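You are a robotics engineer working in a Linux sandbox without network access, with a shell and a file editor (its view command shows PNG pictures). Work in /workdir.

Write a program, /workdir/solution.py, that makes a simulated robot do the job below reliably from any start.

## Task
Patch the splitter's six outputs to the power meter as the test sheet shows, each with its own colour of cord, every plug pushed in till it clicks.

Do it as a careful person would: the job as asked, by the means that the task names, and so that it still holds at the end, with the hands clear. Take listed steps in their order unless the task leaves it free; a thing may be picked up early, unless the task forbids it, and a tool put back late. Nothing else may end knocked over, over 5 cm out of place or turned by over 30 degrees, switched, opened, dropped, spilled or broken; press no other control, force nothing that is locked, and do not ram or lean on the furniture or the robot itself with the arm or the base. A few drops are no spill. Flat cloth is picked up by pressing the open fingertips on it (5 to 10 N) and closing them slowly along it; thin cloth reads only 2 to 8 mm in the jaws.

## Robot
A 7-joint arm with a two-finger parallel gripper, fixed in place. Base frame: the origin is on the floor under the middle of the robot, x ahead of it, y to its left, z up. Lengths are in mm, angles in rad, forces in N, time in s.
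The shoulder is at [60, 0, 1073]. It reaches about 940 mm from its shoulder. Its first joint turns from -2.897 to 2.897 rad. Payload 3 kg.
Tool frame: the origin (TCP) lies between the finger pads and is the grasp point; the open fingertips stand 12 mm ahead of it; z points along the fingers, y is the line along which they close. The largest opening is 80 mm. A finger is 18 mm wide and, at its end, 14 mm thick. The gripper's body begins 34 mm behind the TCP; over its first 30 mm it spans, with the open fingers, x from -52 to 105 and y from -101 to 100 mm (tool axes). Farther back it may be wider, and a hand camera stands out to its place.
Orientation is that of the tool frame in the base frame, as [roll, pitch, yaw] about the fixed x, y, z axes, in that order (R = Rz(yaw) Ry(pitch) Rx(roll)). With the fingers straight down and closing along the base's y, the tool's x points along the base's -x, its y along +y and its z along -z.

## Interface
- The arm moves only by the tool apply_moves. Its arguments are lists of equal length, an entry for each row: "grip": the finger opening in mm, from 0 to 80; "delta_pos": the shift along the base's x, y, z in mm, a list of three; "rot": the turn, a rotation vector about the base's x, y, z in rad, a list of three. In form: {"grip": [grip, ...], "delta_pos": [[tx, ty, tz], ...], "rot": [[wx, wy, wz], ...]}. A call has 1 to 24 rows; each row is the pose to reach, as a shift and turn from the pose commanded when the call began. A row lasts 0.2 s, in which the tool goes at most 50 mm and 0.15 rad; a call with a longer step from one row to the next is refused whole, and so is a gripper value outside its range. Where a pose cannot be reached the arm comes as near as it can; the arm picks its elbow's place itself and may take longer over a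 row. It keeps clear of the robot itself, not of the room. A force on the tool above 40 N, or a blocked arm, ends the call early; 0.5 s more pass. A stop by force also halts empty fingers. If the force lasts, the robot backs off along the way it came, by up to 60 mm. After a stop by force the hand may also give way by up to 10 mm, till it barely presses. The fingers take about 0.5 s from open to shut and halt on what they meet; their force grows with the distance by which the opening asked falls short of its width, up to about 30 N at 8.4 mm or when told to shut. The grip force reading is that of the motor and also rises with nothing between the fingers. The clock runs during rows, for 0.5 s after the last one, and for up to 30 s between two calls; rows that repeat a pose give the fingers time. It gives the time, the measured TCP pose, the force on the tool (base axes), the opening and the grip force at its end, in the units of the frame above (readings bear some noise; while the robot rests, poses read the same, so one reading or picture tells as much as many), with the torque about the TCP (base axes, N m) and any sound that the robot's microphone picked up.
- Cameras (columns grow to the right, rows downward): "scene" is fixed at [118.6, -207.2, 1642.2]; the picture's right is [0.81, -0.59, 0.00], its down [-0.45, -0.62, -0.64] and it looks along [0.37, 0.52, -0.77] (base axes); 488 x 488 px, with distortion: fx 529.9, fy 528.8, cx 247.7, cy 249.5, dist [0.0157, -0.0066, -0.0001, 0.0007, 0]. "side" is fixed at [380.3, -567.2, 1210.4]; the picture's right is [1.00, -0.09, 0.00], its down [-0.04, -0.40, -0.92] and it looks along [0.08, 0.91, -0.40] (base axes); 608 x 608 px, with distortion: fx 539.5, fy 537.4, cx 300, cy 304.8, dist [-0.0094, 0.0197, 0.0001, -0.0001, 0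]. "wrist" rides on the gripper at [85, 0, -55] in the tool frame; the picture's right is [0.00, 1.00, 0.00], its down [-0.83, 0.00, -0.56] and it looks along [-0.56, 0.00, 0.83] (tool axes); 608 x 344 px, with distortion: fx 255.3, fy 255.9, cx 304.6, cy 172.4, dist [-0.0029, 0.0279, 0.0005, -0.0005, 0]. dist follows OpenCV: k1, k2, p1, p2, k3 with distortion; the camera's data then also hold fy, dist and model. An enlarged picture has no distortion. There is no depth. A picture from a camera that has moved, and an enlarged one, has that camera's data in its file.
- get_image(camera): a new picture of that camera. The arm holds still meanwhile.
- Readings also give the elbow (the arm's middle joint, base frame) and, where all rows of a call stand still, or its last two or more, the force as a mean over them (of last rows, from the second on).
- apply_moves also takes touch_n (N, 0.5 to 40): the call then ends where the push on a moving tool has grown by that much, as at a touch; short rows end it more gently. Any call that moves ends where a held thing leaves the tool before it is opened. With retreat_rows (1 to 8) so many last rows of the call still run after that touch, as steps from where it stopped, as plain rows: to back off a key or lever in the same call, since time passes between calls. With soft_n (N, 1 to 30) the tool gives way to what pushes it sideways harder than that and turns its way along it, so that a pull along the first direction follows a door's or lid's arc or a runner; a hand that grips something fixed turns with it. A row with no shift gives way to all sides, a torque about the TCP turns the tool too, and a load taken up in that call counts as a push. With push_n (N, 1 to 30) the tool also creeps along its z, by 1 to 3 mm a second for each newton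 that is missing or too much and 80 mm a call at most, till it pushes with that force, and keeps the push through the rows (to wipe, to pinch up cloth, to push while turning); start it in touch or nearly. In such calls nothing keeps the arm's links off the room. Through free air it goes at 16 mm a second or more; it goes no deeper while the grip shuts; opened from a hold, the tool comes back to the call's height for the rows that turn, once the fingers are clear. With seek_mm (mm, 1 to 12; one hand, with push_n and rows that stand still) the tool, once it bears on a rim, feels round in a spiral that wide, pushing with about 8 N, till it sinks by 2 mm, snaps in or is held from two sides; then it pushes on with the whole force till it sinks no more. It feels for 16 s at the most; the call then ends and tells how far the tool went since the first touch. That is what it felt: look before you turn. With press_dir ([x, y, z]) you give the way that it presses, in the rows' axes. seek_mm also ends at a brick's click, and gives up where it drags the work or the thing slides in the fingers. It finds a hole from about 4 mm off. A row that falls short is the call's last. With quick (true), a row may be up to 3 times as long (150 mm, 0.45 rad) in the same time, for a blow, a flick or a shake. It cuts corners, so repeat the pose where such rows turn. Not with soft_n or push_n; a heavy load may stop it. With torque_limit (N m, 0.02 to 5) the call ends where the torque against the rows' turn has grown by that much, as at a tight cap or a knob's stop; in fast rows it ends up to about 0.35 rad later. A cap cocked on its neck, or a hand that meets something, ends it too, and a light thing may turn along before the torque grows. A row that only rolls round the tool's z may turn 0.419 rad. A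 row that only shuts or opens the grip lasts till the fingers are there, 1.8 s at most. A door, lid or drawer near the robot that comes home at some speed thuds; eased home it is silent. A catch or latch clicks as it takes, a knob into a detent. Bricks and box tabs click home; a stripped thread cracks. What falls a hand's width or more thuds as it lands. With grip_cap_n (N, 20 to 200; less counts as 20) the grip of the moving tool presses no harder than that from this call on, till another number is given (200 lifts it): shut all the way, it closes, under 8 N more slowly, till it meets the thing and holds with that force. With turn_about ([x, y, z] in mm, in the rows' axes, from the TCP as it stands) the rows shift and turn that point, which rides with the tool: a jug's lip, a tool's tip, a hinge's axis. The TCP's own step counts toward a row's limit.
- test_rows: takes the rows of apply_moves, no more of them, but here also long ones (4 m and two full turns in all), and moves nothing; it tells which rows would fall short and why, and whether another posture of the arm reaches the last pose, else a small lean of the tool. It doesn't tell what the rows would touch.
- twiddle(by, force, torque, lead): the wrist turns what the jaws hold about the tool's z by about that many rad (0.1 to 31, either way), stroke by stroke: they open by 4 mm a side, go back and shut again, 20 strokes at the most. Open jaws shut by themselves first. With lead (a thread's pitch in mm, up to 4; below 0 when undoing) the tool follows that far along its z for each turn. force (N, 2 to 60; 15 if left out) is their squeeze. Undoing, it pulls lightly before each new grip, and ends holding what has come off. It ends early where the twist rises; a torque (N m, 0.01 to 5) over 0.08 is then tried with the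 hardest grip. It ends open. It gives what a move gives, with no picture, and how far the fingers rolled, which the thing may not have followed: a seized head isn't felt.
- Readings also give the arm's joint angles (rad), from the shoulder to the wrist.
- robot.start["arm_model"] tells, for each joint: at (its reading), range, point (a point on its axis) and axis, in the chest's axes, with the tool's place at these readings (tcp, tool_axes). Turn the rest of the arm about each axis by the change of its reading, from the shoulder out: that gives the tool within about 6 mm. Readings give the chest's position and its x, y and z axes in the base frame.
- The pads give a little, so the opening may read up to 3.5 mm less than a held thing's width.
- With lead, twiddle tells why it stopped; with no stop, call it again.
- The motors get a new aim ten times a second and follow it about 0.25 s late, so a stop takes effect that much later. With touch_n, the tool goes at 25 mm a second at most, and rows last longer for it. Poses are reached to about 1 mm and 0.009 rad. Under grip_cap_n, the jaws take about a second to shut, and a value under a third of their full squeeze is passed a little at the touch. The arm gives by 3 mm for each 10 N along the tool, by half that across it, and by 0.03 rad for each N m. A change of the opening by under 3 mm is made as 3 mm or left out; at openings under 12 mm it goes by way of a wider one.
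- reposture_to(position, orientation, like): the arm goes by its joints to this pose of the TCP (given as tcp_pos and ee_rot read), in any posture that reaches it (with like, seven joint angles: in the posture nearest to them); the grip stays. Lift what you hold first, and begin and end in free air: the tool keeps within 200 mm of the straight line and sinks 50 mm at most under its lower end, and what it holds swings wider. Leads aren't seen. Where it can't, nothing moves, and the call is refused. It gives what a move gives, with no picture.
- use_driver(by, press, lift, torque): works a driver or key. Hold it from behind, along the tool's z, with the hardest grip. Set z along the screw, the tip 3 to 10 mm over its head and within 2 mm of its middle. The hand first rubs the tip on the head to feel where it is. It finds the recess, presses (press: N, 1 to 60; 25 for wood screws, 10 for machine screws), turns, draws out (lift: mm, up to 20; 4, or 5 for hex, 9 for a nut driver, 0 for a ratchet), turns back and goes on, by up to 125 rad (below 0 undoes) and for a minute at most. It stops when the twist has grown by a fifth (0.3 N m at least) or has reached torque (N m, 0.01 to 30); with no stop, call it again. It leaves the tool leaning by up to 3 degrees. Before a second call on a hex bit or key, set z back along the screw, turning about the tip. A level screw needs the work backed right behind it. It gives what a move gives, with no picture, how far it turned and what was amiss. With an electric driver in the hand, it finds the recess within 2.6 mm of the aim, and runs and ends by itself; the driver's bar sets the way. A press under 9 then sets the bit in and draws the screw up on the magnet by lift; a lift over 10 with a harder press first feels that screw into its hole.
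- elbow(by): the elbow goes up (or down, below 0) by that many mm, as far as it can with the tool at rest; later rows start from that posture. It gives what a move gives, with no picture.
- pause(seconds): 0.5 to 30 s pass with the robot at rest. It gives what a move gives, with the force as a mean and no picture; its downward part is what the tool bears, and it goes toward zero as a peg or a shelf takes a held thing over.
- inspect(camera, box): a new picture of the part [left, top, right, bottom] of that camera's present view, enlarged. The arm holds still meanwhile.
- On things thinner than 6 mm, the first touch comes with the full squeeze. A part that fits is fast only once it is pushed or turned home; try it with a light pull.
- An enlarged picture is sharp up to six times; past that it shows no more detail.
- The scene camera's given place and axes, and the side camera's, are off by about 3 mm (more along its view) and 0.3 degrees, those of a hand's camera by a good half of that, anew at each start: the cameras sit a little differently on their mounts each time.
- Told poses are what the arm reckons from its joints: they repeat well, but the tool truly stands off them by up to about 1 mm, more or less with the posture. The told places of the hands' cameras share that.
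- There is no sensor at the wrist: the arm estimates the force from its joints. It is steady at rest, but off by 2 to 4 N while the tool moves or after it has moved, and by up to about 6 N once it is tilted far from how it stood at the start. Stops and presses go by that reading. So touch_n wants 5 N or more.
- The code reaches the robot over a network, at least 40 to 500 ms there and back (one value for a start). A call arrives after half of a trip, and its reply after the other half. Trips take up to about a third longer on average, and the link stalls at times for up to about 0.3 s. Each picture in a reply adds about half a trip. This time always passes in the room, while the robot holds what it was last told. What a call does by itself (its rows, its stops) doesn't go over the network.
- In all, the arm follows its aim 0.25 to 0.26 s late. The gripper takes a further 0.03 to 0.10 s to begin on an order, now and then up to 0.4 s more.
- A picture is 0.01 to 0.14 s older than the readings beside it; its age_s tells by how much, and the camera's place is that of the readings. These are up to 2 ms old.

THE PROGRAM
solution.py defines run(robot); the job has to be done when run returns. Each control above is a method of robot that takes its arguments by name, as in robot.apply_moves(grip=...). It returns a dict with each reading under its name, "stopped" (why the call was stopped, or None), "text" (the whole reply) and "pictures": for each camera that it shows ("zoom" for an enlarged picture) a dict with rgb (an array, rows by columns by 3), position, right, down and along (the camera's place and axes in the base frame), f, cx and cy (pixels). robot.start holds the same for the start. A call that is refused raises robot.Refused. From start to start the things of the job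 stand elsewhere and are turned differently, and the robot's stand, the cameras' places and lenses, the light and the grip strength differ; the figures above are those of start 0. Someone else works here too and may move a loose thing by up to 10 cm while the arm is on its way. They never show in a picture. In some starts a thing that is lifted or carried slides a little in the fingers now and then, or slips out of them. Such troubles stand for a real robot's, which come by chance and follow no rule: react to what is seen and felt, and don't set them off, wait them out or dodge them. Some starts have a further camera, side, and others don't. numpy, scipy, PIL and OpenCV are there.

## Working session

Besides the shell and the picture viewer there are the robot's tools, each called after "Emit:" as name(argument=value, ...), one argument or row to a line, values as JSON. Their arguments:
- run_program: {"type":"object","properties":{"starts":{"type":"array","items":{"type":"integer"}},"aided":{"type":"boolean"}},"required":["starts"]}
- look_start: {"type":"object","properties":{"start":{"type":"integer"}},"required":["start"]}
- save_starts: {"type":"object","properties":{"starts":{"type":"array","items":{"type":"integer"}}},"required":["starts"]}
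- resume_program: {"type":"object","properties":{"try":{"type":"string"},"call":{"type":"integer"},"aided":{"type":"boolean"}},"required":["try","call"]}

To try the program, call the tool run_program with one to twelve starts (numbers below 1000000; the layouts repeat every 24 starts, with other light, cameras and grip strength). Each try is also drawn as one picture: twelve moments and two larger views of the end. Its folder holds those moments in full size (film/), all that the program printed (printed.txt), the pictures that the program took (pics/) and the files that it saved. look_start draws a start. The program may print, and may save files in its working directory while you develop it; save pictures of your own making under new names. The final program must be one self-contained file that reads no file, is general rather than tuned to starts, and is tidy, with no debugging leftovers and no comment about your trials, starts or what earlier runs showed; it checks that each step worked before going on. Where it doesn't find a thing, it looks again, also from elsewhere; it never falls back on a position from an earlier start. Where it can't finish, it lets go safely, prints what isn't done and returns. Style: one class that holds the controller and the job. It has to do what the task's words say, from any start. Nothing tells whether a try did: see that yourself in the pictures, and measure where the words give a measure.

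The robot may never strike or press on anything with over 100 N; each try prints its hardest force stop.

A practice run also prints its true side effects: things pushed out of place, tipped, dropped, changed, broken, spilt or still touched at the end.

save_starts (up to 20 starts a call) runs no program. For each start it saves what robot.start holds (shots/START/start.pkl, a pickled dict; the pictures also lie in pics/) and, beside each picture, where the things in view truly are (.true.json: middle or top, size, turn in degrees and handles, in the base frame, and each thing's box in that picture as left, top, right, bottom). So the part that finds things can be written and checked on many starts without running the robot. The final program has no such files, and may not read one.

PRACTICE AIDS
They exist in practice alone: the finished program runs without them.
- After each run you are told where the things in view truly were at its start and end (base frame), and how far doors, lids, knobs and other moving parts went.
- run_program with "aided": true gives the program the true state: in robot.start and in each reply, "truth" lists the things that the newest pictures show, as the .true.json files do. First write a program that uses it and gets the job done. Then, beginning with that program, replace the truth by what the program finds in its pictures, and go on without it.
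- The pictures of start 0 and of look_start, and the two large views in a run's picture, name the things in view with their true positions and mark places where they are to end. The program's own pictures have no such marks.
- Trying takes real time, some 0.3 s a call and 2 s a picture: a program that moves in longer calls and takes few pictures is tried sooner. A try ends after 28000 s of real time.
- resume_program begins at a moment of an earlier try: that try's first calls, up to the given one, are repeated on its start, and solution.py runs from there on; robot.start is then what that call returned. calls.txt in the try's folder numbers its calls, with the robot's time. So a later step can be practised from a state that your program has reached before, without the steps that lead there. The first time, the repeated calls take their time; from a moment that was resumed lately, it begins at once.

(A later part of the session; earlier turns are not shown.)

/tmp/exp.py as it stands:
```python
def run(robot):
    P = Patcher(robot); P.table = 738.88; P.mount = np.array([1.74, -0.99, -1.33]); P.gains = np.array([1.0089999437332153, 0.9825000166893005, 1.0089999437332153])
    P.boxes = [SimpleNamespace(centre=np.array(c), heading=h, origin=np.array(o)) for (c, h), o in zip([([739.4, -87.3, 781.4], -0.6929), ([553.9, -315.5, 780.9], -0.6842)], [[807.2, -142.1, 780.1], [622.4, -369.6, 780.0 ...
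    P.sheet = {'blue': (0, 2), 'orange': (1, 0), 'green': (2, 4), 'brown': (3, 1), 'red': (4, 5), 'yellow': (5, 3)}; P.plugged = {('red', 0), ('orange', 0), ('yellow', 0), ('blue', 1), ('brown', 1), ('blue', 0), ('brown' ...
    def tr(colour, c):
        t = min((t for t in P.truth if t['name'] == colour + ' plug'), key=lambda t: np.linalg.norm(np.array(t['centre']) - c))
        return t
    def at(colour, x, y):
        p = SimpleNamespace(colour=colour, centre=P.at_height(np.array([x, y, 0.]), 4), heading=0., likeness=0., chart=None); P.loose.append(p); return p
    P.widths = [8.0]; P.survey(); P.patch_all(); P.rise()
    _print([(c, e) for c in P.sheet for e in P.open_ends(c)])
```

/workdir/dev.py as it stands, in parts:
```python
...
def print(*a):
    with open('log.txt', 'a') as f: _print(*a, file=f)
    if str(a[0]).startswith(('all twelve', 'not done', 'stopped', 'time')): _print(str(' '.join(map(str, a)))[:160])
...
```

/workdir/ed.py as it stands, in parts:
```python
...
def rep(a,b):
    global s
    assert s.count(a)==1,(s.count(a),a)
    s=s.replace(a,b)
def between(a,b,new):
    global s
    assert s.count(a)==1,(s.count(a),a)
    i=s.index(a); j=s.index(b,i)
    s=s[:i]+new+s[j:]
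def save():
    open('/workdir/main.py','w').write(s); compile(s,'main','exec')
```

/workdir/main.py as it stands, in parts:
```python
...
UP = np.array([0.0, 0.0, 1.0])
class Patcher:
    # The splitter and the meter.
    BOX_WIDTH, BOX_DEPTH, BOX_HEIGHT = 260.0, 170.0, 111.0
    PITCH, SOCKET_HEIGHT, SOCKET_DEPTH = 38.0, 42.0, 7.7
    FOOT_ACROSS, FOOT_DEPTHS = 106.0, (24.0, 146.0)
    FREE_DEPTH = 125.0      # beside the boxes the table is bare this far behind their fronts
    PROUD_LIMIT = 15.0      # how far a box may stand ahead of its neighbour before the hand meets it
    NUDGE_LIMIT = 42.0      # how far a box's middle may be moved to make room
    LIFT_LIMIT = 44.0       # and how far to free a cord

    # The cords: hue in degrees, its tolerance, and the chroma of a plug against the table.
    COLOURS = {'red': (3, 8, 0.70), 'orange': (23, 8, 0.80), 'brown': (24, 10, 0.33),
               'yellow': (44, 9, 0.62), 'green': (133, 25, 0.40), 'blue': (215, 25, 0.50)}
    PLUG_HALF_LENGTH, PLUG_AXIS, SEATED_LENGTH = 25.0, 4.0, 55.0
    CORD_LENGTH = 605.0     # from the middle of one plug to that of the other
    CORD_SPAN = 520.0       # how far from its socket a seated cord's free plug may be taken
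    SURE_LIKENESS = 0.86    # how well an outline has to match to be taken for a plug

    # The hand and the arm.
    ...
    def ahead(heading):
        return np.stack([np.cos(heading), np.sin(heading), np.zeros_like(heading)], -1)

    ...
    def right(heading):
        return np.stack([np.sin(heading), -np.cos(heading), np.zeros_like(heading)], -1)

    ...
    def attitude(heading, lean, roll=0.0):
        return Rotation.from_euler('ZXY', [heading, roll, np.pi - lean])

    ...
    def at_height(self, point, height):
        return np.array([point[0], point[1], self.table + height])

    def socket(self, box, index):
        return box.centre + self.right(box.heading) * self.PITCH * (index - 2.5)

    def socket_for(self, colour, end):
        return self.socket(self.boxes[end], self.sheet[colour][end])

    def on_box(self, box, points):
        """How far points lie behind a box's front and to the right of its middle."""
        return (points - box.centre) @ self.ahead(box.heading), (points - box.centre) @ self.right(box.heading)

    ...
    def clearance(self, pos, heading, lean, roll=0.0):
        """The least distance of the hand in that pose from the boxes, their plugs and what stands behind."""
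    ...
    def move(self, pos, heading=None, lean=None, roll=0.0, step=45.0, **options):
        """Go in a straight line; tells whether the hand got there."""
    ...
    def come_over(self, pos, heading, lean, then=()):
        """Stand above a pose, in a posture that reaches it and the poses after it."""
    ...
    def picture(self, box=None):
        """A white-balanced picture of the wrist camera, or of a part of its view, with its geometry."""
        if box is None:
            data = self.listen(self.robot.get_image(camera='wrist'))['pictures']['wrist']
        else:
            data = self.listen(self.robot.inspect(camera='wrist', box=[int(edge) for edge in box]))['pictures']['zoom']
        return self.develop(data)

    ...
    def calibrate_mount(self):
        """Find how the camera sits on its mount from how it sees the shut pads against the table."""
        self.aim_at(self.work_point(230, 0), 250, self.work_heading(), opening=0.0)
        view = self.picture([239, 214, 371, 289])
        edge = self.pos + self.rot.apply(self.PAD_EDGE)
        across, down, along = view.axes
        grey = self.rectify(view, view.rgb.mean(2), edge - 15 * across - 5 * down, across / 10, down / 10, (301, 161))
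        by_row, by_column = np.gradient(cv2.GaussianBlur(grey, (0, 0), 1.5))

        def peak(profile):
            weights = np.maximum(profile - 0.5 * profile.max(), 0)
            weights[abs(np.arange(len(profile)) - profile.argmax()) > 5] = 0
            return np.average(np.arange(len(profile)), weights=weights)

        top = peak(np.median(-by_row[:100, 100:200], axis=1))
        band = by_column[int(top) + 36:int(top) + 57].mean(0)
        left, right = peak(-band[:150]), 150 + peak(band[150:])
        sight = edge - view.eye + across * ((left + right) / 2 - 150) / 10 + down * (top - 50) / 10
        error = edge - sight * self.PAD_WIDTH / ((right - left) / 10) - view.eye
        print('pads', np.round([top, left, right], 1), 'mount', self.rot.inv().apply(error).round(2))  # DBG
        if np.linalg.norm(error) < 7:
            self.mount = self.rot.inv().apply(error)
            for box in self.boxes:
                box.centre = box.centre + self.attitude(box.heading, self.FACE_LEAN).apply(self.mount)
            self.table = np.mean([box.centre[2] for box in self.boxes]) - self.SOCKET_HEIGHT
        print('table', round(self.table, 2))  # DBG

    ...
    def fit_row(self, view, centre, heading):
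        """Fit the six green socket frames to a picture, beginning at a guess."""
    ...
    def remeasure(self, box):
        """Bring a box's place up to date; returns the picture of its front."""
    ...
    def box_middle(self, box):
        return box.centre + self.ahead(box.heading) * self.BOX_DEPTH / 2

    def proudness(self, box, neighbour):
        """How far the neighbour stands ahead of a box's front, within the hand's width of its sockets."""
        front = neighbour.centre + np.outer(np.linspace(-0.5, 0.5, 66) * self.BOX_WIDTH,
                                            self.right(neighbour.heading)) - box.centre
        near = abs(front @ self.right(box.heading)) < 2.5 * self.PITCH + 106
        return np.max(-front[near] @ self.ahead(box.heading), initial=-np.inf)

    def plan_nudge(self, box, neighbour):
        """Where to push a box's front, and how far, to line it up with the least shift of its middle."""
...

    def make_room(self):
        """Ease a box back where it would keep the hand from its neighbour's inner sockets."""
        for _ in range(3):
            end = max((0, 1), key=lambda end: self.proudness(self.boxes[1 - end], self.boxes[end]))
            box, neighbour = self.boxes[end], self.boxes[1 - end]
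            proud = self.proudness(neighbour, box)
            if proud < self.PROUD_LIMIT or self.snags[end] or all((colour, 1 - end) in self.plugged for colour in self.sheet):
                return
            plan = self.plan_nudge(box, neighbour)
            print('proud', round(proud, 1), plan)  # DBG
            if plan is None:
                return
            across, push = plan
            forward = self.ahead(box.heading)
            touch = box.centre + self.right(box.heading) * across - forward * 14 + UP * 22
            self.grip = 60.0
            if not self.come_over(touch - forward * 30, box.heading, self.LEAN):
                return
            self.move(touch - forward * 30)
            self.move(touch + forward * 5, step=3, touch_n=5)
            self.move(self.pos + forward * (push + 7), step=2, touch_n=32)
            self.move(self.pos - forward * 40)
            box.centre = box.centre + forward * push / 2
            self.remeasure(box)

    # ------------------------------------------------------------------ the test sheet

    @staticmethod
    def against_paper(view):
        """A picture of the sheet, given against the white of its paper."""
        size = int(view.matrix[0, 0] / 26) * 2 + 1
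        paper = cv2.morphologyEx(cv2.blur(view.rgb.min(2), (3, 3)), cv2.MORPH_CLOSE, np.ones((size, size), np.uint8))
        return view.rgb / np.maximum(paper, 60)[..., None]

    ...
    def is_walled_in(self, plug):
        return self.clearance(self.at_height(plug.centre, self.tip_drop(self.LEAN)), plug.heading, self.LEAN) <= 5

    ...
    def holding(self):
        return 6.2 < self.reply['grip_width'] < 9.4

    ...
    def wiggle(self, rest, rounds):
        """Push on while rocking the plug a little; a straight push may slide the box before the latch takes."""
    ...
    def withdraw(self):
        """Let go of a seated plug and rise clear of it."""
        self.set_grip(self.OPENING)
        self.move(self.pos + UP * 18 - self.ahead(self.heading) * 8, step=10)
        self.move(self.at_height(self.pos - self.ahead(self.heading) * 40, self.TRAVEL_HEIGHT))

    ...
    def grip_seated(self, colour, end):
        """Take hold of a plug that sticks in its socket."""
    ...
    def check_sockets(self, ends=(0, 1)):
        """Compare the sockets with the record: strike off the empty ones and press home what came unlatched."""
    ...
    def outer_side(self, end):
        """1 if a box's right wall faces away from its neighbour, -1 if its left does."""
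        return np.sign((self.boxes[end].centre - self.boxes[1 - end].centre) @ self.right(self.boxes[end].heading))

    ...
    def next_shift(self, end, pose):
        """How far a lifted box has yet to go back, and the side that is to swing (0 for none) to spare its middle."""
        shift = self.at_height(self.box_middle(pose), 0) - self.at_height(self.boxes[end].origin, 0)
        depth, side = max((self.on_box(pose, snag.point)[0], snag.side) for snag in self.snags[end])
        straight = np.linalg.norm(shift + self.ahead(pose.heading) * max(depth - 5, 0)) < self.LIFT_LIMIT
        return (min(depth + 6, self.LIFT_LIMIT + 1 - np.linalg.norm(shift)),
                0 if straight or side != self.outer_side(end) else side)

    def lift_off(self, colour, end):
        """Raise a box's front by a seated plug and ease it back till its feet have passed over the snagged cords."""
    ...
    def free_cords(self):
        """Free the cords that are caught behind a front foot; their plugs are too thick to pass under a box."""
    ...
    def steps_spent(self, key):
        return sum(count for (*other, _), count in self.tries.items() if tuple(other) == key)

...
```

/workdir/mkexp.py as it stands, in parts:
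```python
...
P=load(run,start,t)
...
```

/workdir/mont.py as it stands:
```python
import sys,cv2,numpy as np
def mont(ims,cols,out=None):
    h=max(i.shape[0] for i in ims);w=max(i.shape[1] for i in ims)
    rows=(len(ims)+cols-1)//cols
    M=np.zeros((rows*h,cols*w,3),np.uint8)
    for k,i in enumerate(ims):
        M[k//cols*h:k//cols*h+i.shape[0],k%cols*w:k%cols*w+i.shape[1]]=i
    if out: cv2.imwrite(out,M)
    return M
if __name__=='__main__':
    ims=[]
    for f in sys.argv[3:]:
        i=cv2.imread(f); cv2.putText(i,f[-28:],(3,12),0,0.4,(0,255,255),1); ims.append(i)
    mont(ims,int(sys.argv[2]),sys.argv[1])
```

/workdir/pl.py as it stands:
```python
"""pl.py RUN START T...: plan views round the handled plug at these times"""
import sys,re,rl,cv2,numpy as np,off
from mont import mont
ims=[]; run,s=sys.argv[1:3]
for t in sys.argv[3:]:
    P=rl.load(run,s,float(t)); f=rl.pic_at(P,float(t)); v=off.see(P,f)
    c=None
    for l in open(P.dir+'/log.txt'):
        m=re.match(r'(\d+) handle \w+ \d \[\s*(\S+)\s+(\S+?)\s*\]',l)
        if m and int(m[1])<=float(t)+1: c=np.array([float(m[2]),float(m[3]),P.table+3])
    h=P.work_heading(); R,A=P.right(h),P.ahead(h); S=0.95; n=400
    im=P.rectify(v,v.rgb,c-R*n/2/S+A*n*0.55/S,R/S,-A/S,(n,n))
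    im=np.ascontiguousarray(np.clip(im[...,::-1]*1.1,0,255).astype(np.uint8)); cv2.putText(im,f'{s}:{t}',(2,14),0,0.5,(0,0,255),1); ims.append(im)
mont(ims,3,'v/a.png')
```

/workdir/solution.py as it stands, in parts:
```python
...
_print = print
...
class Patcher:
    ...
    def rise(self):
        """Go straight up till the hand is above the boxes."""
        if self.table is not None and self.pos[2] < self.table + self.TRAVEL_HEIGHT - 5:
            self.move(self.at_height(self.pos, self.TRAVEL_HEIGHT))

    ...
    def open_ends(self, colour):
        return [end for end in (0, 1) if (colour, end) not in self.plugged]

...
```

```bash
cd /workdir && sed -n 1290,1710p main.py
```

```text
        chroma = np.ptp(front[:, 60:100].mean(1), axis=1)
        top = np.argmax(chroma > 0.5 * chroma[:150].max())
        chroma = np.ptp(front[top + 5:top + 20].mean(0), axis=1)
        columns = np.nonzero(chroma >= 0.5 * chroma.max())[0]
        return (columns[0] + columns[-1]) / 20 - 8, top / 10 - 2 + self.PLUG_AXIS

    def aim(self, box, index, held, trust):
        """Where the hand has to be for the held plug's nose to meet its socket; None if the box is not there.

        The picture may correct the height that the grasp on the table gave by up to trust.
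        """
        view = self.picture()
        fit = self.refit(view, box)
        aside, drop = self.sight_plug(view, held)
        print('  refit', (fit.centre - box.centre).round(1), np.degrees(fit.heading - box.heading).round(1), round(fit.score, 1), 'aside', round(aside, 1), 'z', round(fit.centre[2] + drop + 0.9, 1), 'level', round(held.level, 1))  # DBG
        if fit.score < 4 or np.linalg.norm(fit.centre - box.centre) > 20:
            return None
        box.centre, box.heading = fit.centre, fit.heading
        mouth = self.socket(box, index) - self.ahead(box.heading) * held.nose
        level = held.level + np.clip(mouth[2] + drop + 0.9 - held.level, -trust, trust) * 0.7
        return np.append((mouth - self.right(box.heading) * np.clip(aside, -1, 1))[:2], level)

    def press(self, rest, end):
        """Push on in small steps till the latch clicks, the plug sticks or the hand is past the end."""
        forward = self.ahead(self.heading)
        for _ in range(10):
            if self.clicks or not self.holding():
                break
            self.rows(np.outer([1, 2, 2], forward))
            depth, force = (self.pos - end) @ forward, (rest - self.force) @ forward
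            print('     press', round(depth, 1), round(force, 1))  # DBG
            if force > (8 if depth < self.AT_MOUTH else 12.5) or depth > 1:
                break

    def wiggle(self, rest, rounds):
        """Push on while rocking the plug a little; a straight push may slide the box before the latch takes."""
        forward, right = self.ahead(self.heading), self.right(self.heading)
        phases = np.arange(1, 13)[:, None] * np.pi / 3
        for _ in range(rounds):
            if self.clicks or not self.holding() or (rest - self.force) @ forward > 23:
                break
            self.rows(np.minimum(phases / 4, 2) * forward + np.sin(phases) * right + np.sin(phases / 2) * UP,
                      0.025 * np.sin(phases / 2) * right, turn_about=(forward * 22 - UP * 10).tolist())
            print('     wiggle', self.clicks, round((rest - self.force) @ forward, 1))  # DBG

    def ease_off(self, rest):
        forward = self.ahead(self.heading)
        self.rows([forward * ((self.force - rest) @ forward) / self.STIFFNESS] * 2)

    def push_home(self, end, seek):
        """Push the held plug on till it clicks; with seek, feel round for the way where it is blocked."""
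        forward, rest = self.ahead(self.heading), self.force
        self.rows(np.outer([2, 4, 6, 7, 7], forward))
        self.press(rest, end)
        if seek and not self.clicks and (self.pos - end) @ forward < self.AT_MOUTH:
            self.ease_off(rest)
            self.rows(np.zeros((3, 3)), push_n=10, seek_mm=4, press_dir=forward.tolist())
            print('     seek', round((self.pos - end) @ forward, 1))  # DBG
        if (self.pos - end) @ forward > self.AT_MOUTH:
            self.wiggle(rest, 4)
        print('  insert', self.clicks, 'lateral', round((self.pos - end) @ self.right(self.heading), 1), 'z', round(self.pos[2] - end[2], 1))  # DBG
        self.ease_off(rest)

    def comes_out(self):
        """Draw the held plug gently back from its socket; tells whether the socket lets it go."""
        return self.move(self.pos - self.ahead(self.heading) * 12, step=1.2, touch_n=7) or not self.reply['stopped']

    def insert(self, box, index, held):
        """Push the held plug into its socket, with a fresh aim if it is blocked; tells whether it sticks there."""
        for trust, seek in ((1, False), (4, False), (4, True)):
            mouth = self.aim(box, index, held, trust)
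            if mouth is None:
                break
            forward = self.ahead(box.heading)
            self.move(mouth - forward * 14, box.heading, self.LEAN, step=12)
            if not self.settle(mouth - forward * 5, box.heading, self.LEAN, 0.5) or not self.holding():
                break
            self.push_home(mouth + forward * self.SOCKET_DEPTH, seek)
            if self.clicks or not self.comes_out():
                return True
            if not (self.holding() and self.creep(self.staging(box, index), box.heading)):
                break
        return False

    def withdraw(self):
        """Let go of a seated plug and rise clear of it."""
        self.set_grip(self.OPENING)
        self.move(self.pos + UP * 18 - self.ahead(self.heading) * 8, step=10)
        self.move(self.at_height(self.pos - self.ahead(self.heading) * 40, self.TRAVEL_HEIGHT))

    def give_back(self, box):
        """Take a plug that did not go in away from its box."""
        back = -self.ahead(box.heading)
        self.move(self.pos + back * 20, step=4, touch_n=12)
        self.creep(self.at_height(self.pos + back * 30, 80))
        self.creep(self.at_height(self.pos + back * (130 - self.box_gap(self.pos[None])[0]), 60))

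    def plug_in(self, plug, step):
        """Take a plug to its socket and seat it; tells whether the arm could try."""
        colour, end = plug.key
        box, index = self.boxes[end], self.sheet[colour][end]
        seat = self.socket(box, index) - self.ahead(box.heading) * 15 + UP * 11
        self.grip = self.OPENING
        if not self.come_over(self.at_height(plug.centre, self.tip_drop(self.LEAN)), plug.heading, self.LEAN,
                              [(pos, box.heading, self.LEAN) for pos in (self.staging(box, index), seat)]):
            return False
        held = self.pick(plug, step.roll)
        if held is None:
            return True
        arrived, self.clicks = self.carry(plug, box, index), 0
        if arrived and self.insert(box, index, held):
            self.withdraw()
            self.forget(plug)
            if self.clicks:
                self.plugged.add(plug.key)
                self.widths.append(held.width)
                print(f'{self.name(colour, end)} clicked in')
            else:
                self.check_sockets([end])
            return True
        print('  failed, arrived', arrived, self.reply['stopped'], self.reply['grip_width'], self.force)  # DBG
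        if self.box_gap(self.pos[None])[0] < 100 and self.reply['grip_width'] > 2:
            self.give_back(box)
        self.expect_at(plug, self.pos)
        self.put_down()
        if arrived:
            self.tries[colour, end, 'refused'] += 1
            if self.tries[colour, end, 'refused'] > 1:
                self.rolled.add(plug.key)
            self.check_sockets([end])
        return True

    # ------------------------------------------------------------------ seated plugs

    def grip_seated(self, colour, end):
        """Take hold of a plug that sticks in its socket."""
        heading = self.boxes[end].heading
        pos = self.socket_for(colour, end) - self.ahead(heading) * 24 + UP * 10
        near = pos - self.ahead(heading) * 8 + UP * 20
        self.grip = self.OPENING
        if self.come_over(near, heading, self.LEAN) and self.creep(near, heading) and self.creep(pos, heading):
            self.settle(pos, heading, self.LEAN)
            self.set_grip(0.0)
        print('  grip seated', colour, end, self.reply['grip_width'])  # DBG
        if not self.holding():
            self.withdraw()
        return self.grip == 0

    def reseat(self, key):
        """Press home a plug that sticks in its socket, or take it away if it is loose there."""
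        if not self.grip_seated(*key):
            return
        rest, self.clicks, silent = self.force, 0, key in self.unlatched
        self.press(rest, self.pos + self.ahead(self.heading) * 4)
        self.wiggle(rest, 3 if silent else 1)
        self.ease_off(rest)
        if self.clicks:
            self.pops -= not silent
            self.unlatched.discard(key)
            print(f'{self.name(*key)} was pressed home')
        elif silent and self.comes_out():
            self.strike_off(key)
            self.give_back(self.boxes[key[1]])
            self.put_down()
            return
        self.withdraw()

    def strike_off(self, key):
        self.plugged.discard(key)
        self.unlatched.discard(key)

    def is_filled(self, view, colour, end):
        points = self.patch(self.socket_for(colour, end) + UP * 2, self.boxes[end].heading, (-25, -14), (0, 1))
        print('  seated', colour, end, round(self.tints(self.colours_at(view, points) / 180)[colour].mean(), 2))  # DBG
        return self.tints(self.colours_at(view, points) / 180)[colour].mean() > 0.15

    def bare_nose(self, view, colour, end):
        """How much of a plug's white nose shows in front of its socket, from an enlarged picture."""
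        socket = self.socket_for(colour, end)
        points = self.patch(socket + UP * self.PLUG_AXIS, self.boxes[end].heading, (-14, 0), (0, 1))
        chroma = np.ptp(self.colours_at(self.close_up(view, socket, 100), points).mean(0), axis=1)
        return np.clip(1 - chroma / np.median(chroma[:6]), 0, 1)[6:].sum()

    def check_sockets(self, ends=(0, 1)):
        """Compare the sockets with the record: strike off the empty ones and press home what came unlatched."""
        doubtful = []
        for end in ends:
            view = self.remeasure(self.boxes[end])
            for colour in self.sheet:
                key = colour, end
                if not self.is_filled(view, *key):
                    self.pops = max(self.pops - (key in self.plugged), 0)
                    self.strike_off(key)
                elif key in self.unlatched or key not in self.plugged:
                    self.plugged.add(key)
                    self.unlatched.add(key)
                    self.tries[colour, end, 'reseat'] += 1
                    doubtful += [(np.inf, key)] * (self.tries[colour, end, 'reseat'] < 5)
                elif self.pops:
                    doubtful.append((self.bare_nose(view, *key), key))
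        print('check', self.pops, [(round(float(nose), 1), *key) for nose, key in doubtful])  # DBG
        for _, key in sorted(doubtful, reverse=True):
            if self.pops or key in self.unlatched:
                self.reseat(key)
        if len(ends) == 2:
            self.pops = 0

    # ------------------------------------------------------------------ cords caught behind a box's foot

    def outer_side(self, end):
        """1 if a box's right wall faces away from its neighbour, -1 if its left does."""
        return np.sign((self.boxes[end].centre - self.boxes[1 - end].centre) @ self.right(self.boxes[end].heading))

    def cords_at_wall(self, view, corner, forward, outward, side):
        """The cords that come out from under a side wall, which begins at that corner, behind the front foot."""
        depths, snags = np.arange(-20.0, 120.0), []
        strip = corner + depths[:, None, None] * forward + np.arange(6, 16)[:, None] * outward
        rgb = cv2.GaussianBlur(self.colours_at(view, strip), (0, 0), 0.8)
        seen = self.sample(self.open_view(view), self.project(view, strip))
        for colour, tint in self.tints(rgb / np.maximum(median_filter(rgb, (21, 1, 1)), 30)).items():
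            profile = np.convolve(np.sort(cv2.dilate(tint * seen, np.ones((7, 1), np.uint8)))[:, 3], np.ones(7) / 7, 'same')
            depth = depths[profile.argmax()]
            if profile.max() > 0.08: print('  wall', side, colour, depth, round(profile.max(), 2))  # DBG
            if profile.max() > 0.33 and depth > self.FOOT_DEPTHS[0]:
                snags.append(SimpleNamespace(colour=colour, side=side, point=corner + forward * max(depth, 36)))
        return snags

    def find_snags(self, end):
        """The cords that pass under a side wall of a box behind its front foot."""
        box, snags = self.boxes[end], []
        forward, right = self.ahead(box.heading), self.right(box.heading)
        for side in (-1, 1):
            wall = self.at_height(box.centre + right * side * self.BOX_WIDTH / 2, self.PLUG_AXIS)
            eye = wall + right * side * (50 if side == self.outer_side(end) else 10) - forward * 60 + UP * 250
            while self.radius(eye) > 680 and (wall - eye) @ forward < 300:
                eye -= forward * 10
            lean = np.arctan2((wall - eye) @ forward + 50, 250) - self.CAMERA_PITCH + np.radians(6)
            self.grip = 80.0
            self.travel(eye - self.attitude(box.heading, lean).apply(self.CAMERA), box.heading, lean)
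            snags += self.cords_at_wall(self.close_up(self.picture(), wall + forward * 50, 150), wall, forward, right * side, side)
        return snags

    def list_handles(self, end):
        """The colours whose plug, seated in a box, would serve to lift it off its snags, the best first."""
        box = self.boxes[end]
        best = 1.5 * self.PITCH * np.mean([snag.side for snag in self.snags[end]])
        colours = [colour for colour in self.sheet if (colour, end) in self.plugged or (
            all(snag.colour != colour for snag in self.snags[end]) and self.clearance(
                self.socket_for(colour, end) - self.ahead(box.heading) * 30 + UP * 14, box.heading, self.LEAN) > 10)]
        return sorted(colours, key=lambda colour: abs(self.on_box(box, self.socket_for(colour, end))[1] - best))

    def next_shift(self, end, pose):
        """How far a lifted box has yet to go back, and the side that is to swing (0 for none) to spare its middle."""
        shift = self.at_height(self.box_middle(pose), 0) - self.at_height(self.boxes[end].origin, 0)
        depth, side = max((self.on_box(pose, snag.point)[0], snag.side) for snag in self.snags[end])
        straight = np.linalg.norm(shift + self.ahead(pose.heading) * max(depth - 5, 0)) < self.LIFT_LIMIT
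        return (min(depth + 6, self.LIFT_LIMIT + 1 - np.linalg.norm(shift)),
                0 if straight or side != self.outer_side(end) else side)

    def lift_off(self, colour, end):
        """Raise a box's front by a seated plug and ease it back till its feet have passed over the snagged cords."""
        box = self.boxes[end]
        if not self.grip_seated(colour, end):
            return
        level, across = self.pos[2], self.on_box(box, self.socket_for(colour, end))[1]
        self.move(self.pos + self.ahead(box.heading) * 4 + UP * 17, step=2)
        pose = SimpleNamespace(centre=box.centre + self.ahead(box.heading) * 3 + UP * 12, heading=box.heading)
        for _ in range(24):
            pose = self.fit_row(self.picture(), pose.centre, pose.heading)
            way, side = self.next_shift(end, pose)
            print('  lift', pose.centre.round(1), np.degrees(pose.heading).round(1), round(pose.score, 1), 'need', round(max(self.on_box(pose, snag.point)[0] for snag in self.snags[end]), 1), 'spare', round(way, 1), side, self.pos.round(1), self.force)  # DBG
            if way < 1.5 or pose.score < 4 or self.pops or not self.holding():
                break
            arm = np.array([self.FOOT_ACROSS + side * across, side * (self.FOOT_DEPTHS[1] + 24)])
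            turn = min(way, 8) / np.linalg.norm(arm)
            step = turn * (self.ahead(pose.heading) * arm[0] + self.right(pose.heading) * arm[1])
            self.move(np.append((self.pos + step)[:2], level + 17), pose.heading + side * turn, step=2)
            pose.centre = pose.centre + step * 0.7
        self.move(np.append((self.pos - self.ahead(self.heading) * 5)[:2], level), step=2)
        self.withdraw()
        box.centre, box.heading = self.at_height(pose.centre, self.SOCKET_HEIGHT), pose.heading
        self.check_sockets([end])

    def free_cords(self):
        """Free the cords that are caught behind a front foot; their plugs are too thick to pass under a box."""
        self.snags = [self.find_snags(end) for end in (0, 1)]
        for end in (0, 1, 0, 1):
            for colour in self.list_handles(end) if self.snags[end] else ():
                print('handle by', colour, end, [(snag.colour, snag.side) for snag in self.snags[end]])  # DBG
                if self.seat({(colour, end)}, 4):
                    self.lift_off(colour, end)
                    self.snags[end] = self.find_snags(end)
                    break
        self.snags = [[], []]

    # ------------------------------------------------------------------ the job

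    def name(self, colour, end):
        return f'the {colour} plug at {("output", "channel")[end]} {("123456", "ABCDEF")[end][self.sheet[colour][end]]}'

    def steps_spent(self, key):
        return sum(count for (*other, _), count in self.tries.items() if tuple(other) == key)

    def rank(self, plug):
        """Plugs against a box come first, then those that slack loops of cord would soon cover."""
        heading, key = self.work_heading(), (plug.colour, self.destination(plug))
        offset = plug.centre - self.work_point(0, 0)
        return (abs(offset @ self.right(heading)) + abs(offset @ self.ahead(heading)) / 2
                - 600 * self.is_walled_in(plug) + 700 * (self.steps_spent(key) // 8)
                + 600 * (key in self.rolled and len(self.open_ends(plug.colour)) == 2))

    def take_step(self, plug, steps):
        """Take the most promising of these steps; a kind of step loses favour each time it is taken."""
        for step in steps:
            step.cost += self.tries[(*plug.key, step.kind)] * self.chance.uniform(30, 50) / (1 + (step.cost == 0))
        print(round(self.reply['time']), 'handle', *plug.key, plug.centre[:2].round(1), round(np.degrees(plug.heading)), round(float(plug.likeness), 2), 'tries', self.steps_spent(plug.key), 'direct', bool(self.list_picks(plug)), 'crossed', self.is_crossed(plug), 'cord', len(plug.cord) * 5, {k: round(min(s.cost for s in steps if s.kind == k)) for k in {s.kind for s in steps}})  # DBG
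        for _ in range(5):
            if not steps:
                break
            best = min(steps, key=lambda step: step.cost)
            if best.act(plug, best):
                self.tries[(*plug.key, best.kind)] += 1
                return
            steps = [step for step in steps if step.kind != best.kind or abs(step.distance - best.distance) > 50
                     or abs(self.wrap(step.heading - best.heading)) > 0.5 or step.lean < best.lean]
        self.tries[(*plug.key, 'none')] += 8 - self.steps_spent(plug.key) % 8

    def handle(self, plug):
        """Bring a plug one step nearer to its socket."""
        steps = (self.list_picks(plug) + self.list_sweeps(plug) + self.list_body_holds(plug)
                 + self.list_cord_holds(plug) + self.list_rolls(plug))
        if self.is_walled_in(plug):
            steps += self.list_rakes(plug) + self.list_drags(plug)
        if not steps:
            self.sight_far_cord(plug)
            steps = self.list_rakes(plug)
        self.take_step(plug, steps)

    def fish(self, colour, end):
        """Draw out a plug that can't be seen by its cord, which is followed from the seated end."""
        box, heading = self.boxes[1 - end], self.work_heading()
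        seated = self.socket_for(colour, 1 - end) - self.ahead(box.heading) * 17
        chart = self.look(self.work_point(170, 0.3 * (seated - self.work_point(0, 0)) @ self.right(heading)), 350, heading, 450)
        scale = (chart.eye[2] - chart.origin[2]) / (chart.eye[2] - seated[2])
        mate = SimpleNamespace(colour=colour, heading=box.heading, centre=chart.eye + (seated - chart.eye) * scale)
        cord = [SimpleNamespace(distance=self.CORD_LENGTH - piece.distance, point=piece.point, found=piece.found,
                                heading=self.wrap(piece.heading + np.pi))
                for piece in self.trace(chart, mate, 590)[:30:-1]]
        print('fish', colour, end, len(cord), cord and (cord[0].point.round(), cord[0].distance))  # DBG
        if cord and all(plug.colour != colour for plug in self.loose):
            plug = SimpleNamespace(colour=colour, key=(colour, end), centre=cord[0].point, heading=cord[0].heading,
                                   likeness=0.0, chart=chart, cord=cord)
            plug.others = self.foreign(chart, plug)
            self.loose.append(plug)
            self.take_step(plug, self.list_cord_holds(plug) or self.list_rakes(plug))

    def seat(self, wanted, patience):
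        """Work till the wanted plugs are seated, with at most so many steps for each; tells whether they are."""
        unseen = 0
        for _ in range(patience * len(wanted)):
            if self.pops:
                self.check_sockets()
            if wanted <= self.plugged:
                break
            self.make_room()
            if self.missing() > unseen:
                self.survey()
            unseen = self.missing()
            sought = sorted(key for key in wanted - self.plugged if self.steps_spent(key) < patience)
            plugs = [plug for plug in self.loose if (plug.colour, self.destination(plug)) in sought]
            if plugs:
                plug = self.examine(min(plugs, key=self.rank))
                if plug is not None:
                    self.handle(plug)
                    self.least_likeness = self.SURE_LIKENESS
            elif sought:
                colour, end = min(sought, key=self.steps_spent)
                self.tries[colour, end, 'search'] += 3
                self.least_likeness, unseen = max(self.least_likeness - 0.06, 0.72), 0
                self.check_sockets()
                if self.open_ends(colour) == [end]:
                    self.fish(colour, end)
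            else:
                break
            for plug in self.loose:
                plug.chart = None
        return wanted <= self.plugged

    def patch_all(self):
        wanted = {(colour, end) for colour in self.sheet for end in (0, 1)}
        for _ in range(3):
            done = self.seat(wanted, 24)
            self.check_sockets()
            if not self.unlatched and (not done or wanted <= self.plugged):
                return

    def run(self):
        try:
            self.locate_boxes()
            self.calibrate_mount()
            self.read_sheet()
            self.survey()
            self.free_cords()
            self.patch_all()
        except (RuntimeError, self.robot.Refused) as trouble:
            print('stopped:', trouble)
            if len(self.boxes) == 2 and self.grip == 0:
                self.put_down()
        self.rise()
        undone = [self.name(colour, end) for colour in self.sheet for end in self.open_ends(colour)]
        undone += [self.name(*key) + ' (no click was heard)' for key in sorted(self.unlatched)]
        print('all twelve plugs are seated' if self.sheet and not undone else 'not done: ' + (', '.join(undone) or 'all'))
        print('time', round(self.reply['time']))  # DBG


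def run(robot):
    Patcher(robot).run()
```

```bash
cd /workdir && W=170 ./L 065 110 | grep -v "press\|seated \|pick \|wiggle" | head -90; cat dev.py; cat mkexp.py
```

```text
46 blu1 (133,-438,177) .98 t0 D|phigh 3.7 7.9 |OK|L52/42|L51/42|L43/37|L37/32|L29/24|L21/17|L14/10|L7/2|L6/1|rm -82.1 23.2 moved 40.3|wall -1 green 8 0.97|wall 1 green 10
149 gre0 (617,-567,8) .96 t0|rake d 55 c15 stroke 102|h0.7|proud 26.4 None|
175 gre0 (586,-488,1) .98 t1 D|phigh 3.8 7.9 |OK|proud 27.5 None|
225 red0 (544,-474,13) .99 t0|rake d 55 c15 stroke 45|h0.8|proud 27.5 None|
249 gre1 (30,-655,-171) .98 t0|R-3 c70 9 sk-180 19 body|h3.3|w7.9|proud 27.5 None|
286 red0 (542,-464,-12) .99 t1 D|phigh 3.1 7.8 |OK|proud 27.7 None|
334 bro0 (585,-425,-7) .99 t0 D|pdeep 0.5 7.8 |OK|proud 27.9 None|
384 yel0 (576,-374,5) .98 t0 D|pdeep 0.4 7.9 |@ 425 passed its limit at 40 N (the [0, -0, -1]|insert 0 -3.1 z -0.5|insert 0 -0.3 z 0.1|seek -8|insert 0 3.2 z 0.8|failed, 
505 yel0 (424,-501,-105) .97 t2 D X|R65 c42 -94 -101 cord|h0.1|w1.5|proud 29.4 None|
534 yel0 (490,-475,-117) .97 t3 D|pdeep 0.3 7.9 |insert 0 -0.8 z -0.6|insert 0 -0.4 z 0.1|seek -6.4|insert 0 -1.7 z 4.8|failed, arrived True None 7.8 [1.1 -2.5 -2 ]|rm -8
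645 gre1 (41,-517,-179) .96 t1 D|phigh 3.7 7.9 |OK|proud 32.8 ((-114), (5))|rm -83.2 18.9 moved 42|proud 25.3 None|
707 ora1 (79,-343,-179) .95 t0 D|pdeep 0.4 7.9 |OK|proud 25.4 None|
776 blu0 (728,-481,-7) .97 t0 D|pdeep -0.1 7.9 |OK|proud 25.9 None|
827 ora0 (677,-341,-4) .94 t0 D|pdeep 0.1 7.9 |OK|proud 25.8 None|
879 yel1 (3,-425,-176) .98 t0 D|pdeep 0.1 7.9 |OK|proud 24.8 None|
928 yel0 (425,-499,-123) .96 t5 D X|R-3 c-20 -123 lean 8 -41 roll|h3.8|w8.2|tip None 50 8.2|pdeep -0.5 0 -0.24434609527920614|proud 24.8 None|
992 yel0 (623,-466,-55) .98 t6 D|R-3 c40 -55 -56 body|h3.2|w7.9|proud 24.8 None|
1020 yel0 (606,-436,-60) .99 t7 D|pdeep -0 7.8 |OK|
1070 red1 (-45,-510,-177) .99 t0 D|pdeep 0.2 7.9 |OK|
1118 bro1 (159,-386,172) .98 t0 D|@ 1136 passed its limit at 40 N (the [-1, -2, -0]|pdeep 0.2 7.8 |OK|rm -89.2 11.9 moved 1.2|rm -83.1 12.9 moved 41.7|all twelve plugs ar
"""solution.py for development: the debug prints go to a file, so the tool's reply stays short"""
import sys,os
s=open('/workdir/main.py').read(); s=s[:s.index('\ndef run(robot):')]
s=s.replace("UP = np.array([0.0, 0.0, 1.0])","""UP = np.array([0.0, 0.0, 1.0])
_print = print
def print(*a):
    with open('log.txt', 'a') as f: _print(*a, file=f)
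    if str(a[0]).startswith(('all twelve', 'not done', 'stopped', 'time')): _print(str(' '.join(map(str, a)))[:160])
""",1)
cap=os.environ.get('CAP','1900')
s=s.replace("    def examine(self, expected):\n","    def examine(self, expected):\n        if self.reply['time'] > %s: raise RuntimeError('cap')\n"%cap,1)
s=s.replace("        print(round(self.reply['time']), 'handle',","""        ts = [t for t in getattr(self, 'truth', None) or [] if t['name'] == plug.colour + ' plug' and np.linalg.norm(np.array(t['centre']) - plug.centre) < 30]
        if ts and (abs(self.wrap(plug.heading - np.radians(ts[0]['yaw'] + 90))) > 0.2 or np.linalg.norm(np.array(ts[0]['centre']) - plug.centre) > 3): print('  truth off', (np.array(ts[0]['centre']) - plug.centre).round(1), round(np.degrees(self.wrap(plug.heading - np.radians(ts[0]['yaw'] + 90)))), ts[0].get('foot_top_z'))
        print(round(self.reply['time']), 'handle',""",1)
s=s.replace("        self.clicks += str(","        self.truth = reply.get('truth') or getattr(self, 'truth', None)\n        self.clicks += str(",1)
tail=open(sys.argv[1]).read() if len(sys.argv)>1 else "\ndef run(robot):\n    Patcher(robot).run()\n"
open('/workdir/solution.py','w').write(s+'\n'+tail)
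"""mkexp.py RUN START T BODY: solution.py that resumes with the state of that run at time T"""
import sys,subprocess
from rl import *
run,start,t=sys.argv[1],int(sys.argv[2]),int(sys.argv[3])
P=load(run,start,t)
P0=load(run,start,0)
org=[]
for l in open(P.dir+'/log.txt'):
    if l.startswith('box'): n=nums(l); org.append(P.box_middle(NS(centre=np.array(n[:3]),heading=np.radians(n[3]))).round(1).tolist())
pre=f'''def run(robot):
    P = Patcher(robot); P.table = {P.table}; P.mount = np.array({P.mount.tolist()}); P.gains = np.array({P.gains.round(4).tolist()})
    P.boxes = [SimpleNamespace(centre=np.array(c), heading=h, origin=np.array(o)) for (c, h), o in zip({[(b.centre.round(1).tolist(),round(float(b.heading),4)) for b in P.boxes]}, {org})]
    P.sheet = {good}; P.plugged = {P.plugged or 'set()'}
    def tr(colour, c):
        t = min((t for t in P.truth if t['name'] == colour + ' plug'), key=lambda t: np.linalg.norm(np.array(t['centre']) - c))
        return t
    def at(colour, x, y):
        p = SimpleNamespace(colour=colour, centre=P.at_height(np.array([x, y, 0.]), 4), heading=0., likeness=0., chart=None); P.loose.append(p); return p
'''
open('/tmp/exp.py','w').write(pre+''.join('    '+l for l in open(sys.argv[4])))
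import os
subprocess.run(['python3','dev.py','/tmp/exp.py'],env={**os.environ,'CAP':'99999'})
print('call',max(int(l.split()[0]) for l in open(P.dir+'/calls.txt') if l[0].isdigit() and float(l.split()[1])<=t+0.6))
```

```bash
cd /workdir && grep -n "^box\|lift\|remeasured\|wall\|proud\|handle by" runs/065_start110/log.txt | cut -c1-170 | head -50; python3 pl.py 065 110 0 384
```

```text
1:box [ 518.  -629.2  781.8] -90.1 22.7
2:box [ 227.9 -578.8  781.9] -85.1 23.5
7:  wall 1 yellow 46.0 0.11
8:  wall -1 green 39.0 0.93
9:  wall 1 green 56.0 0.96
10:handle by blue 1 [('green', -1), ('green', 1)]
22:  lift [ 229.2 -581.8  794.6] -85.1 26.4 need 51.5 spare 41.8 1 [ 245.9 -557.   807.8] [ -0.8  -5.6 -15.8]
23:  lift [ 228.1 -582.3  795. ] -84.9 26.5 need 50.6 spare 41.5 1 [ 243.  -557.3  808.2] [  5.1   5.4 -10.3]
24:  lift [ 221.2 -586.   793.9] -82.9 26.1 need 43.2 spare 37.3 1 [ 235.7 -560.5  807.1] [ 4.4  7.9 -9.2]
25:  lift [ 214.8 -590.8  794.1] -81.0 26.2 need 36.7 spare 31.7 0 [ 228.5 -564.6  807.1] [  4.7   8.8 -11.4]
26:  lift [ 214.5 -598.6  793.7] -81.1 26.1 need 28.8 spare 24.5 0 [ 228.7 -572.8  806.9] [ 1.4  9.  -9.3]
27:  lift [ 215.1 -606.3  793.9] -81.4 26.2 need 20.8 spare 17.2 0 [ 229.2 -580.4  807.5] [ 1.1 11.  -9.4]
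28:  lift [ 216.5 -613.7  794.1] -81.9 26.0 need 14.4 spare 10.0 0 [ 231.2 -588.2  807. ] [ 0.   9.7 -9.3]
29:  lift [ 217.  -621.9  793.5] -82.3 25.8 need 6.9 spare 1.9 1 [ 231.7 -596.3  805.9] [  2.4  11.1 -10.2]
30:  lift [ 216.5 -622.7  794.8] -82.0 25.9 need 5.7 spare 1.1 1 [ 230.9 -597.4  807.7] [  2.9   9.9 -10.1]
31:remeasured [ 215.5 -618.8  783. ] -82.1 23.2 moved 40.3
39:  wall -1 green 8.0 0.97
40:  wall 1 green 10.0 0.97
41:proud 26.4 None
48:proud 26.4 None
60:proud 27.5 None
65:proud 27.5 None
71:proud 27.5 None
82:proud 27.7 None
94:proud 27.9 None
113:remeasured [ 517.3 -628.4  780.8] -89.4 17.6 moved 0.9
121:proud 29.4 None
127:proud 29.4 None
142:remeasured [ 517.4 -628.3  780.6] -89.5 17.8 moved 1.0
150:proud 29.0 None
162:proud 32.8 (np.float64(-114.0), np.float64(5.0))
164:remeasured [ 215.7 -620.   780.4] -83.2 18.9 moved 42.0
165:proud 25.3 None
178:proud 25.4 None
190:proud 25.9 None
202:proud 25.8 None
214:proud 24.8 None
222:proud 24.8 None
227:proud 24.8 None
261:remeasured [ 517.3 -628.1  781.1] -89.2 11.9 moved 1.2
268:remeasured [ 215.8 -619.8  781.2] -83.1 12.9 moved 41.7Traceback (most recent call last):
  File "/workdir/pl.py", line 12, in <module>
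    im=P.rectify(v,v.rgb,c-R*n/2/S+A*n*0.55/S,R/S,-A/S,(n,n))
                         ~^~~~~~~~
TypeError: unsupported operand type(s) for -: 'NoneType' and 'float'
```

```bash
cd /workdir && cp main.py main_v5.py && cat ed.py && cat > /tmp/e1.py <<'EOF'
from ed import *
rep("""    LIFT_LIMIT = 44.0       # and how far to free a cord
""","""    LIFT_LIMIT = 44.0       # and how far to free a cord
    HOIST, EASE = 17.0, 7.0     # how far the hand raises a box for its feet to pass over a cord, or just to slide
""")
rep("""                box.centre = box.centre + self.attitude(box.heading, self.FACE_LEAN).apply(self.mount)
""","""                box.centre = box.centre + self.attitude(box.heading, self.FACE_LEAN).apply(self.mount)
                box.origin = self.box_middle(box)
""")
rep("""    def proudness(self, box, neighbour):""","""    def displacement(self, end, pose):
        \"\"\"How far the middle of a box in that pose lies from where it was found.\"\"\"
        return (self.box_middle(pose) - self.boxes[end].origin) * [1, 1, 0]

    def has_room(self, colour, end):
        \"\"\"Whether the neighbouring box leaves the hand room at a socket.\"\"\"
        heading = self.boxes[end].heading
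        return self.clearance(self.socket_for(colour, end) - self.ahead(heading) * 30 + UP * 14, heading, self.LEAN) > 10

    def proudness(self, box, neighbour):""")
between("    def make_room(self):","    # ------------------------------------------------------------------ the test sheet",'''    def nudge(self, box, across, push):
        """Push a box's front back with the open fingertips."""
        forward = self.ahead(box.heading)
        touch = box.centre + self.right(box.heading) * across - forward * 14 + UP * 22
        self.grip = 60.0
        if self.come_over(touch - forward * 30, box.heading, self.LEAN):
            self.move(touch - forward * 30)
            self.move(touch + forward * 5, step=3, touch_n=5)
            self.move(self.pos + forward * (push + 7), step=2, touch_n=32)
            self.move(self.pos - forward * 40)
            box.centre = box.centre + forward * push / 2
            self.remeasure(box)

    def make_room(self):
        """Line the boxes up where one would keep the hand from the other's inner sockets."""
        for _ in range(3):
            end = max((0, 1), key=lambda end: self.proudness(self.boxes[1 - end], self.boxes[end]))
            box, neighbour = self.boxes[end], self.boxes[1 - end]
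            proud = self.proudness(neighbour, box)
            waiting = [colour for colour in self.sheet if (colour, 1 - end) not in self.plugged]
            if proud < self.PROUD_LIMIT or self.snags[end] or not waiting:
                return
            plan = self.plan_nudge(box, neighbour)
            print('proud', round(proud, 1), plan)  # DBG
            if plan:
                self.nudge(box, *plan)
                continue
            if not all(self.has_room(colour, 1 - end) for colour in waiting):
                self.swing_forward(1 - end, -self.outer_side(1 - end), lambda pose: min(
                    self.proudness(pose, box) - 7, self.NUDGE_LIMIT - np.linalg.norm(self.displacement(1 - end, pose))))
            return

''')
rep("""        if (self.pos - end) @ forward > self.AT_MOUTH:
            self.wiggle(rest, 4)
""","""        depth = (self.pos - end) @ forward
        if depth > self.AT_MOUTH:
            self.wiggle(rest, 4 if depth > self.AT_MOUTH + 0.8 else 2)
""")
rep("""            if self.tries[colour, end, 'refused'] > 1:
""","""            if self.tries[colour, end, 'refused'] > 1 and self.has_room(colour, end):
""")
rep("""            all(snag.colour != colour for snag in self.snags[end]) and self.clearance(
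                self.socket_for(colour, end) - self.ahead(box.heading) * 30 + UP * 14, box.heading, self.LEAN) > 10)]
""","""            all(snag.colour != colour for snag in self.snags[end]) and self.has_room(colour, end))]
""")
rep("""        shift = self.at_height(self.box_middle(pose), 0) - self.at_height(self.boxes[end].origin, 0)
""","""        shift = self.displacement(end, pose)
""")
rep("""        return (min(depth + 6, self.LIFT_LIMIT + 1 - np.linalg.norm(shift)),
""","""        return (max(min(depth + 6, self.LIFT_LIMIT + 1 - np.linalg.norm(shift)), 0),
""")
between("    def lift_off(self, colour, end):","    def free_cords(self):",'''    def shift_box(self, colour, end, rise, plan):
        """Raise a box's front by a seated plug and move it in small steps.

        For each pose of the box, the plan tells how far it has yet to go back and which side is to swing.
        """
        box = self.boxes[end]
        if not self.grip_seated(colour, end):
            return
        level, across = self.pos[2], self.on_box(box, self.socket_for(colour, end))[1]
        self.move(self.pos + (self.ahead(box.heading) * 0.24 + UP) * rise, step=2)
        pose = SimpleNamespace(centre=box.centre + (self.ahead(box.heading) / 4 + UP) * (rise - 5), heading=box.heading)
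        for _ in range(24):
            pose = self.fit_row(self.picture(), pose.centre, pose.heading)
            way, side = plan(pose)
            print('  lift', pose.centre.round(1), np.degrees(pose.heading).round(1), round(pose.score, 1), 'need', round(max([self.on_box(pose, snag.point)[0] for snag in self.snags[end]], default=0), 1), 'spare', round(way, 1), side, self.pos.round(1), self.force)  # DBG
            if abs(way) < 1.5 or pose.score < 4 or self.pops or not self.holding():
                break
            arm = np.array([self.FOOT_ACROSS + side * across, side * (self.FOOT_DEPTHS[1] + 24)])
            turn = np.clip(way, -6, 8) / np.linalg.norm(arm)
            step = turn * (self.ahead(pose.heading) * arm[0] + self.right(pose.heading) * arm[1])
            self.move(np.append((self.pos + step)[:2], level + rise), pose.heading + side * turn, step=2)
            pose.centre = pose.centre + step * 0.7
        self.move(np.append((self.pos - self.ahead(self.heading) * 0.3 * rise * (way >= 0))[:2], level), step=2)
        self.withdraw()
        box.centre, box.heading = self.at_height(pose.centre, self.SOCKET_HEIGHT), pose.heading
        self.check_sockets([end])

    def swing_forward(self, end, side, lack):
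        """Swing one side of a box forward by a seated plug till its pose lacks nothing by that measure."""
        box = self.boxes[end]
        colours = [colour for colour in self.sheet if (colour, end) in self.plugged and self.has_room(colour, end)]
        if colours and self.tries[None, end, 'swing'] < 3:
            self.tries[None, end, 'swing'] += 1
            colour = min(colours, key=lambda colour: abs(self.on_box(box, self.socket_for(colour, end))[1] - side * 20))
            self.shift_box(colour, end, self.EASE, lambda pose: (-max(lack(pose), 0), side))

    def restore(self, end):
        """Bring a box forward again that the pushing has taken too far from its place."""
        box = self.boxes[end]
        shift = self.displacement(end, box)
        if np.linalg.norm(shift) > self.LIFT_LIMIT + 1 and shift @ self.ahead(box.heading) > 0:
            self.swing_forward(end, np.copysign(1, shift @ self.right(box.heading)), lambda pose: 2 * (
                np.linalg.norm(self.displacement(end, pose)) - self.NUDGE_LIMIT + 2))

''')
rep("""                    self.lift_off(colour, end)
""","""                    self.shift_box(colour, end, self.HOIST, lambda pose: self.next_shift(end, pose))
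""")
rep("""                - 600 * self.is_walled_in(plug) + 700 * (self.steps_spent(key) // 8)
""","""                - 600 * self.is_walled_in(plug) + 700 * (self.steps_spent(key) // 8) + 900 * (not self.has_room(*key))
""")
rep("""            self.check_sockets()
            if not self.unlatched and""","""            self.check_sockets()
            self.restore(0)
            self.restore(1)
            if not self.unlatched and""")
rep(" * 0.3 * rise * (way >= 0))"," * 0.3 * rise)")
save()
EOF
PYTHONPATH=/workdir python3 /tmp/e1.py && cat xall.txt && grep -n "lift\|remeasured" runs/065_start98/log.txt | cut -c1-150 | tail -22; tail -3 runs/065_start98/calls.txt | cut -c1-200
```

```text
"""tiny editor for main.py"""
s=open('/workdir/main.py').read()
def rep(a,b):
    global s
    assert s.count(a)==1,(s.count(a),a)
    s=s.replace(a,b)
def between(a,b,new):
    global s
    assert s.count(a)==1,(s.count(a),a)
    i=s.index(a); j=s.index(b,i)
    s=s[:i]+new+s[j:]
def save():
    open('/workdir/main.py','w').write(s); compile(s,'main','exec')
P.widths = [8.0]; P.survey(); P.patch_all(); P.rise()
_print([(c, e) for c in P.sheet for e in P.open_ends(c)])
31:  lift [684.3 -30.9 793.5] -9.9 21.5 need 66.5 spare 41.9 1 [651.  -83.  806.9] [  2.8   2.6 -14.8]
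32:  lift [686.1 -35.1 795.3] -8.5 21.4 need 60.9 spare 40.6 1 [654.4 -88.6 808.9] [ -1.8   1.  -11. ]
33:  lift [688.4 -40.9 795.4] -6.4 21.0 need 53.3 spare 37.4 1 [658.4 -95.2 808.9] [ -3.    4.8 -10.8]
34:  lift [690.8 -46.6 794.6] -4.7 21.0 need 46.8 spare 33.6 1 [ 662.8 -101.7  808.2] [ -4.6   1.7 -10.7]
35:  lift [694.2 -52.7 794.9] -2.7 21.3 need 38.7 spare 28.9 1 [ 668.3 -109.   808.5] [ -3.3   1.6 -11. ]
36:  lift [697.4 -58.6 794.5] -0.8 21.4 need 31.7 spare 24.3 1 [ 673.4 -115.6  808.1] [ -4.1   2.  -12.2]
37:  lift [701.  -63.4 794.7] 0.9 21.7 need 24.8 spare 20.2 0 [ 678.4 -121.2  808.2] [ -3.6  -0.9 -11.8]
38:  lift [704.4 -68.1 795.7] 3.0 21.2 need 17.8 spare 16.5 0 [ 684.1 -125.2  809.2] [-11.1  -5.5  -9.3]
39:  lift [711.7 -68.5 793.8] 4.3 21.1 need 8.1 spare 11.0 0 [ 692.5 -126.   807.4] [-10.7  -8.6  -7.7]
40:  lift [718.6 -67.4 794.5] 5.3 21.0 need -0.7 spare 5.3 0 [ 700.9 -125.5  808.2] [-8.9 -6.9 -8.4]
41:  lift [723.6 -66.3 794.9] 5.8 21.4 need -6.7 spare -0.7 0 [ 706.3 -125.1  808.7] [-9.  -8.9 -8.9]
42:remeasured [719.1 -67.4 781.2] 6.1 23.6 moved 39.4
223:remeasured [700.6 247.3 782.1] 6.1 13.6 moved 4.1
230:remeasured [726.7 -72.4 781.9] 7.6 15.7 moved 47.2
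528 947.8 s get_image
529 950.6 s apply_moves
530 950.7 s get_image
```

```bash
cd /workdir && cat > /tmp/b.txt <<'EOF'
P.widths = [8.0]; P.check_sockets(); P.restore(0); P.restore(1); P.rise()
_print([(c, e) for c in P.sheet for e in P.open_ends(c)])
EOF
python3 mkexp.py 065 98 951 /tmp/b.txt; tail -16 solution.py | head -5 | cut -c1-400
```

```text
call 530
        undone += [self.name(*key) + ' (no click was heard)' for key in sorted(self.unlatched)]
        print('all twelve plugs are seated' if self.sheet and not undone else 'not done: ' + (', '.join(undone) or 'all'))
        print('time', round(self.reply['time']))  # DBG
```

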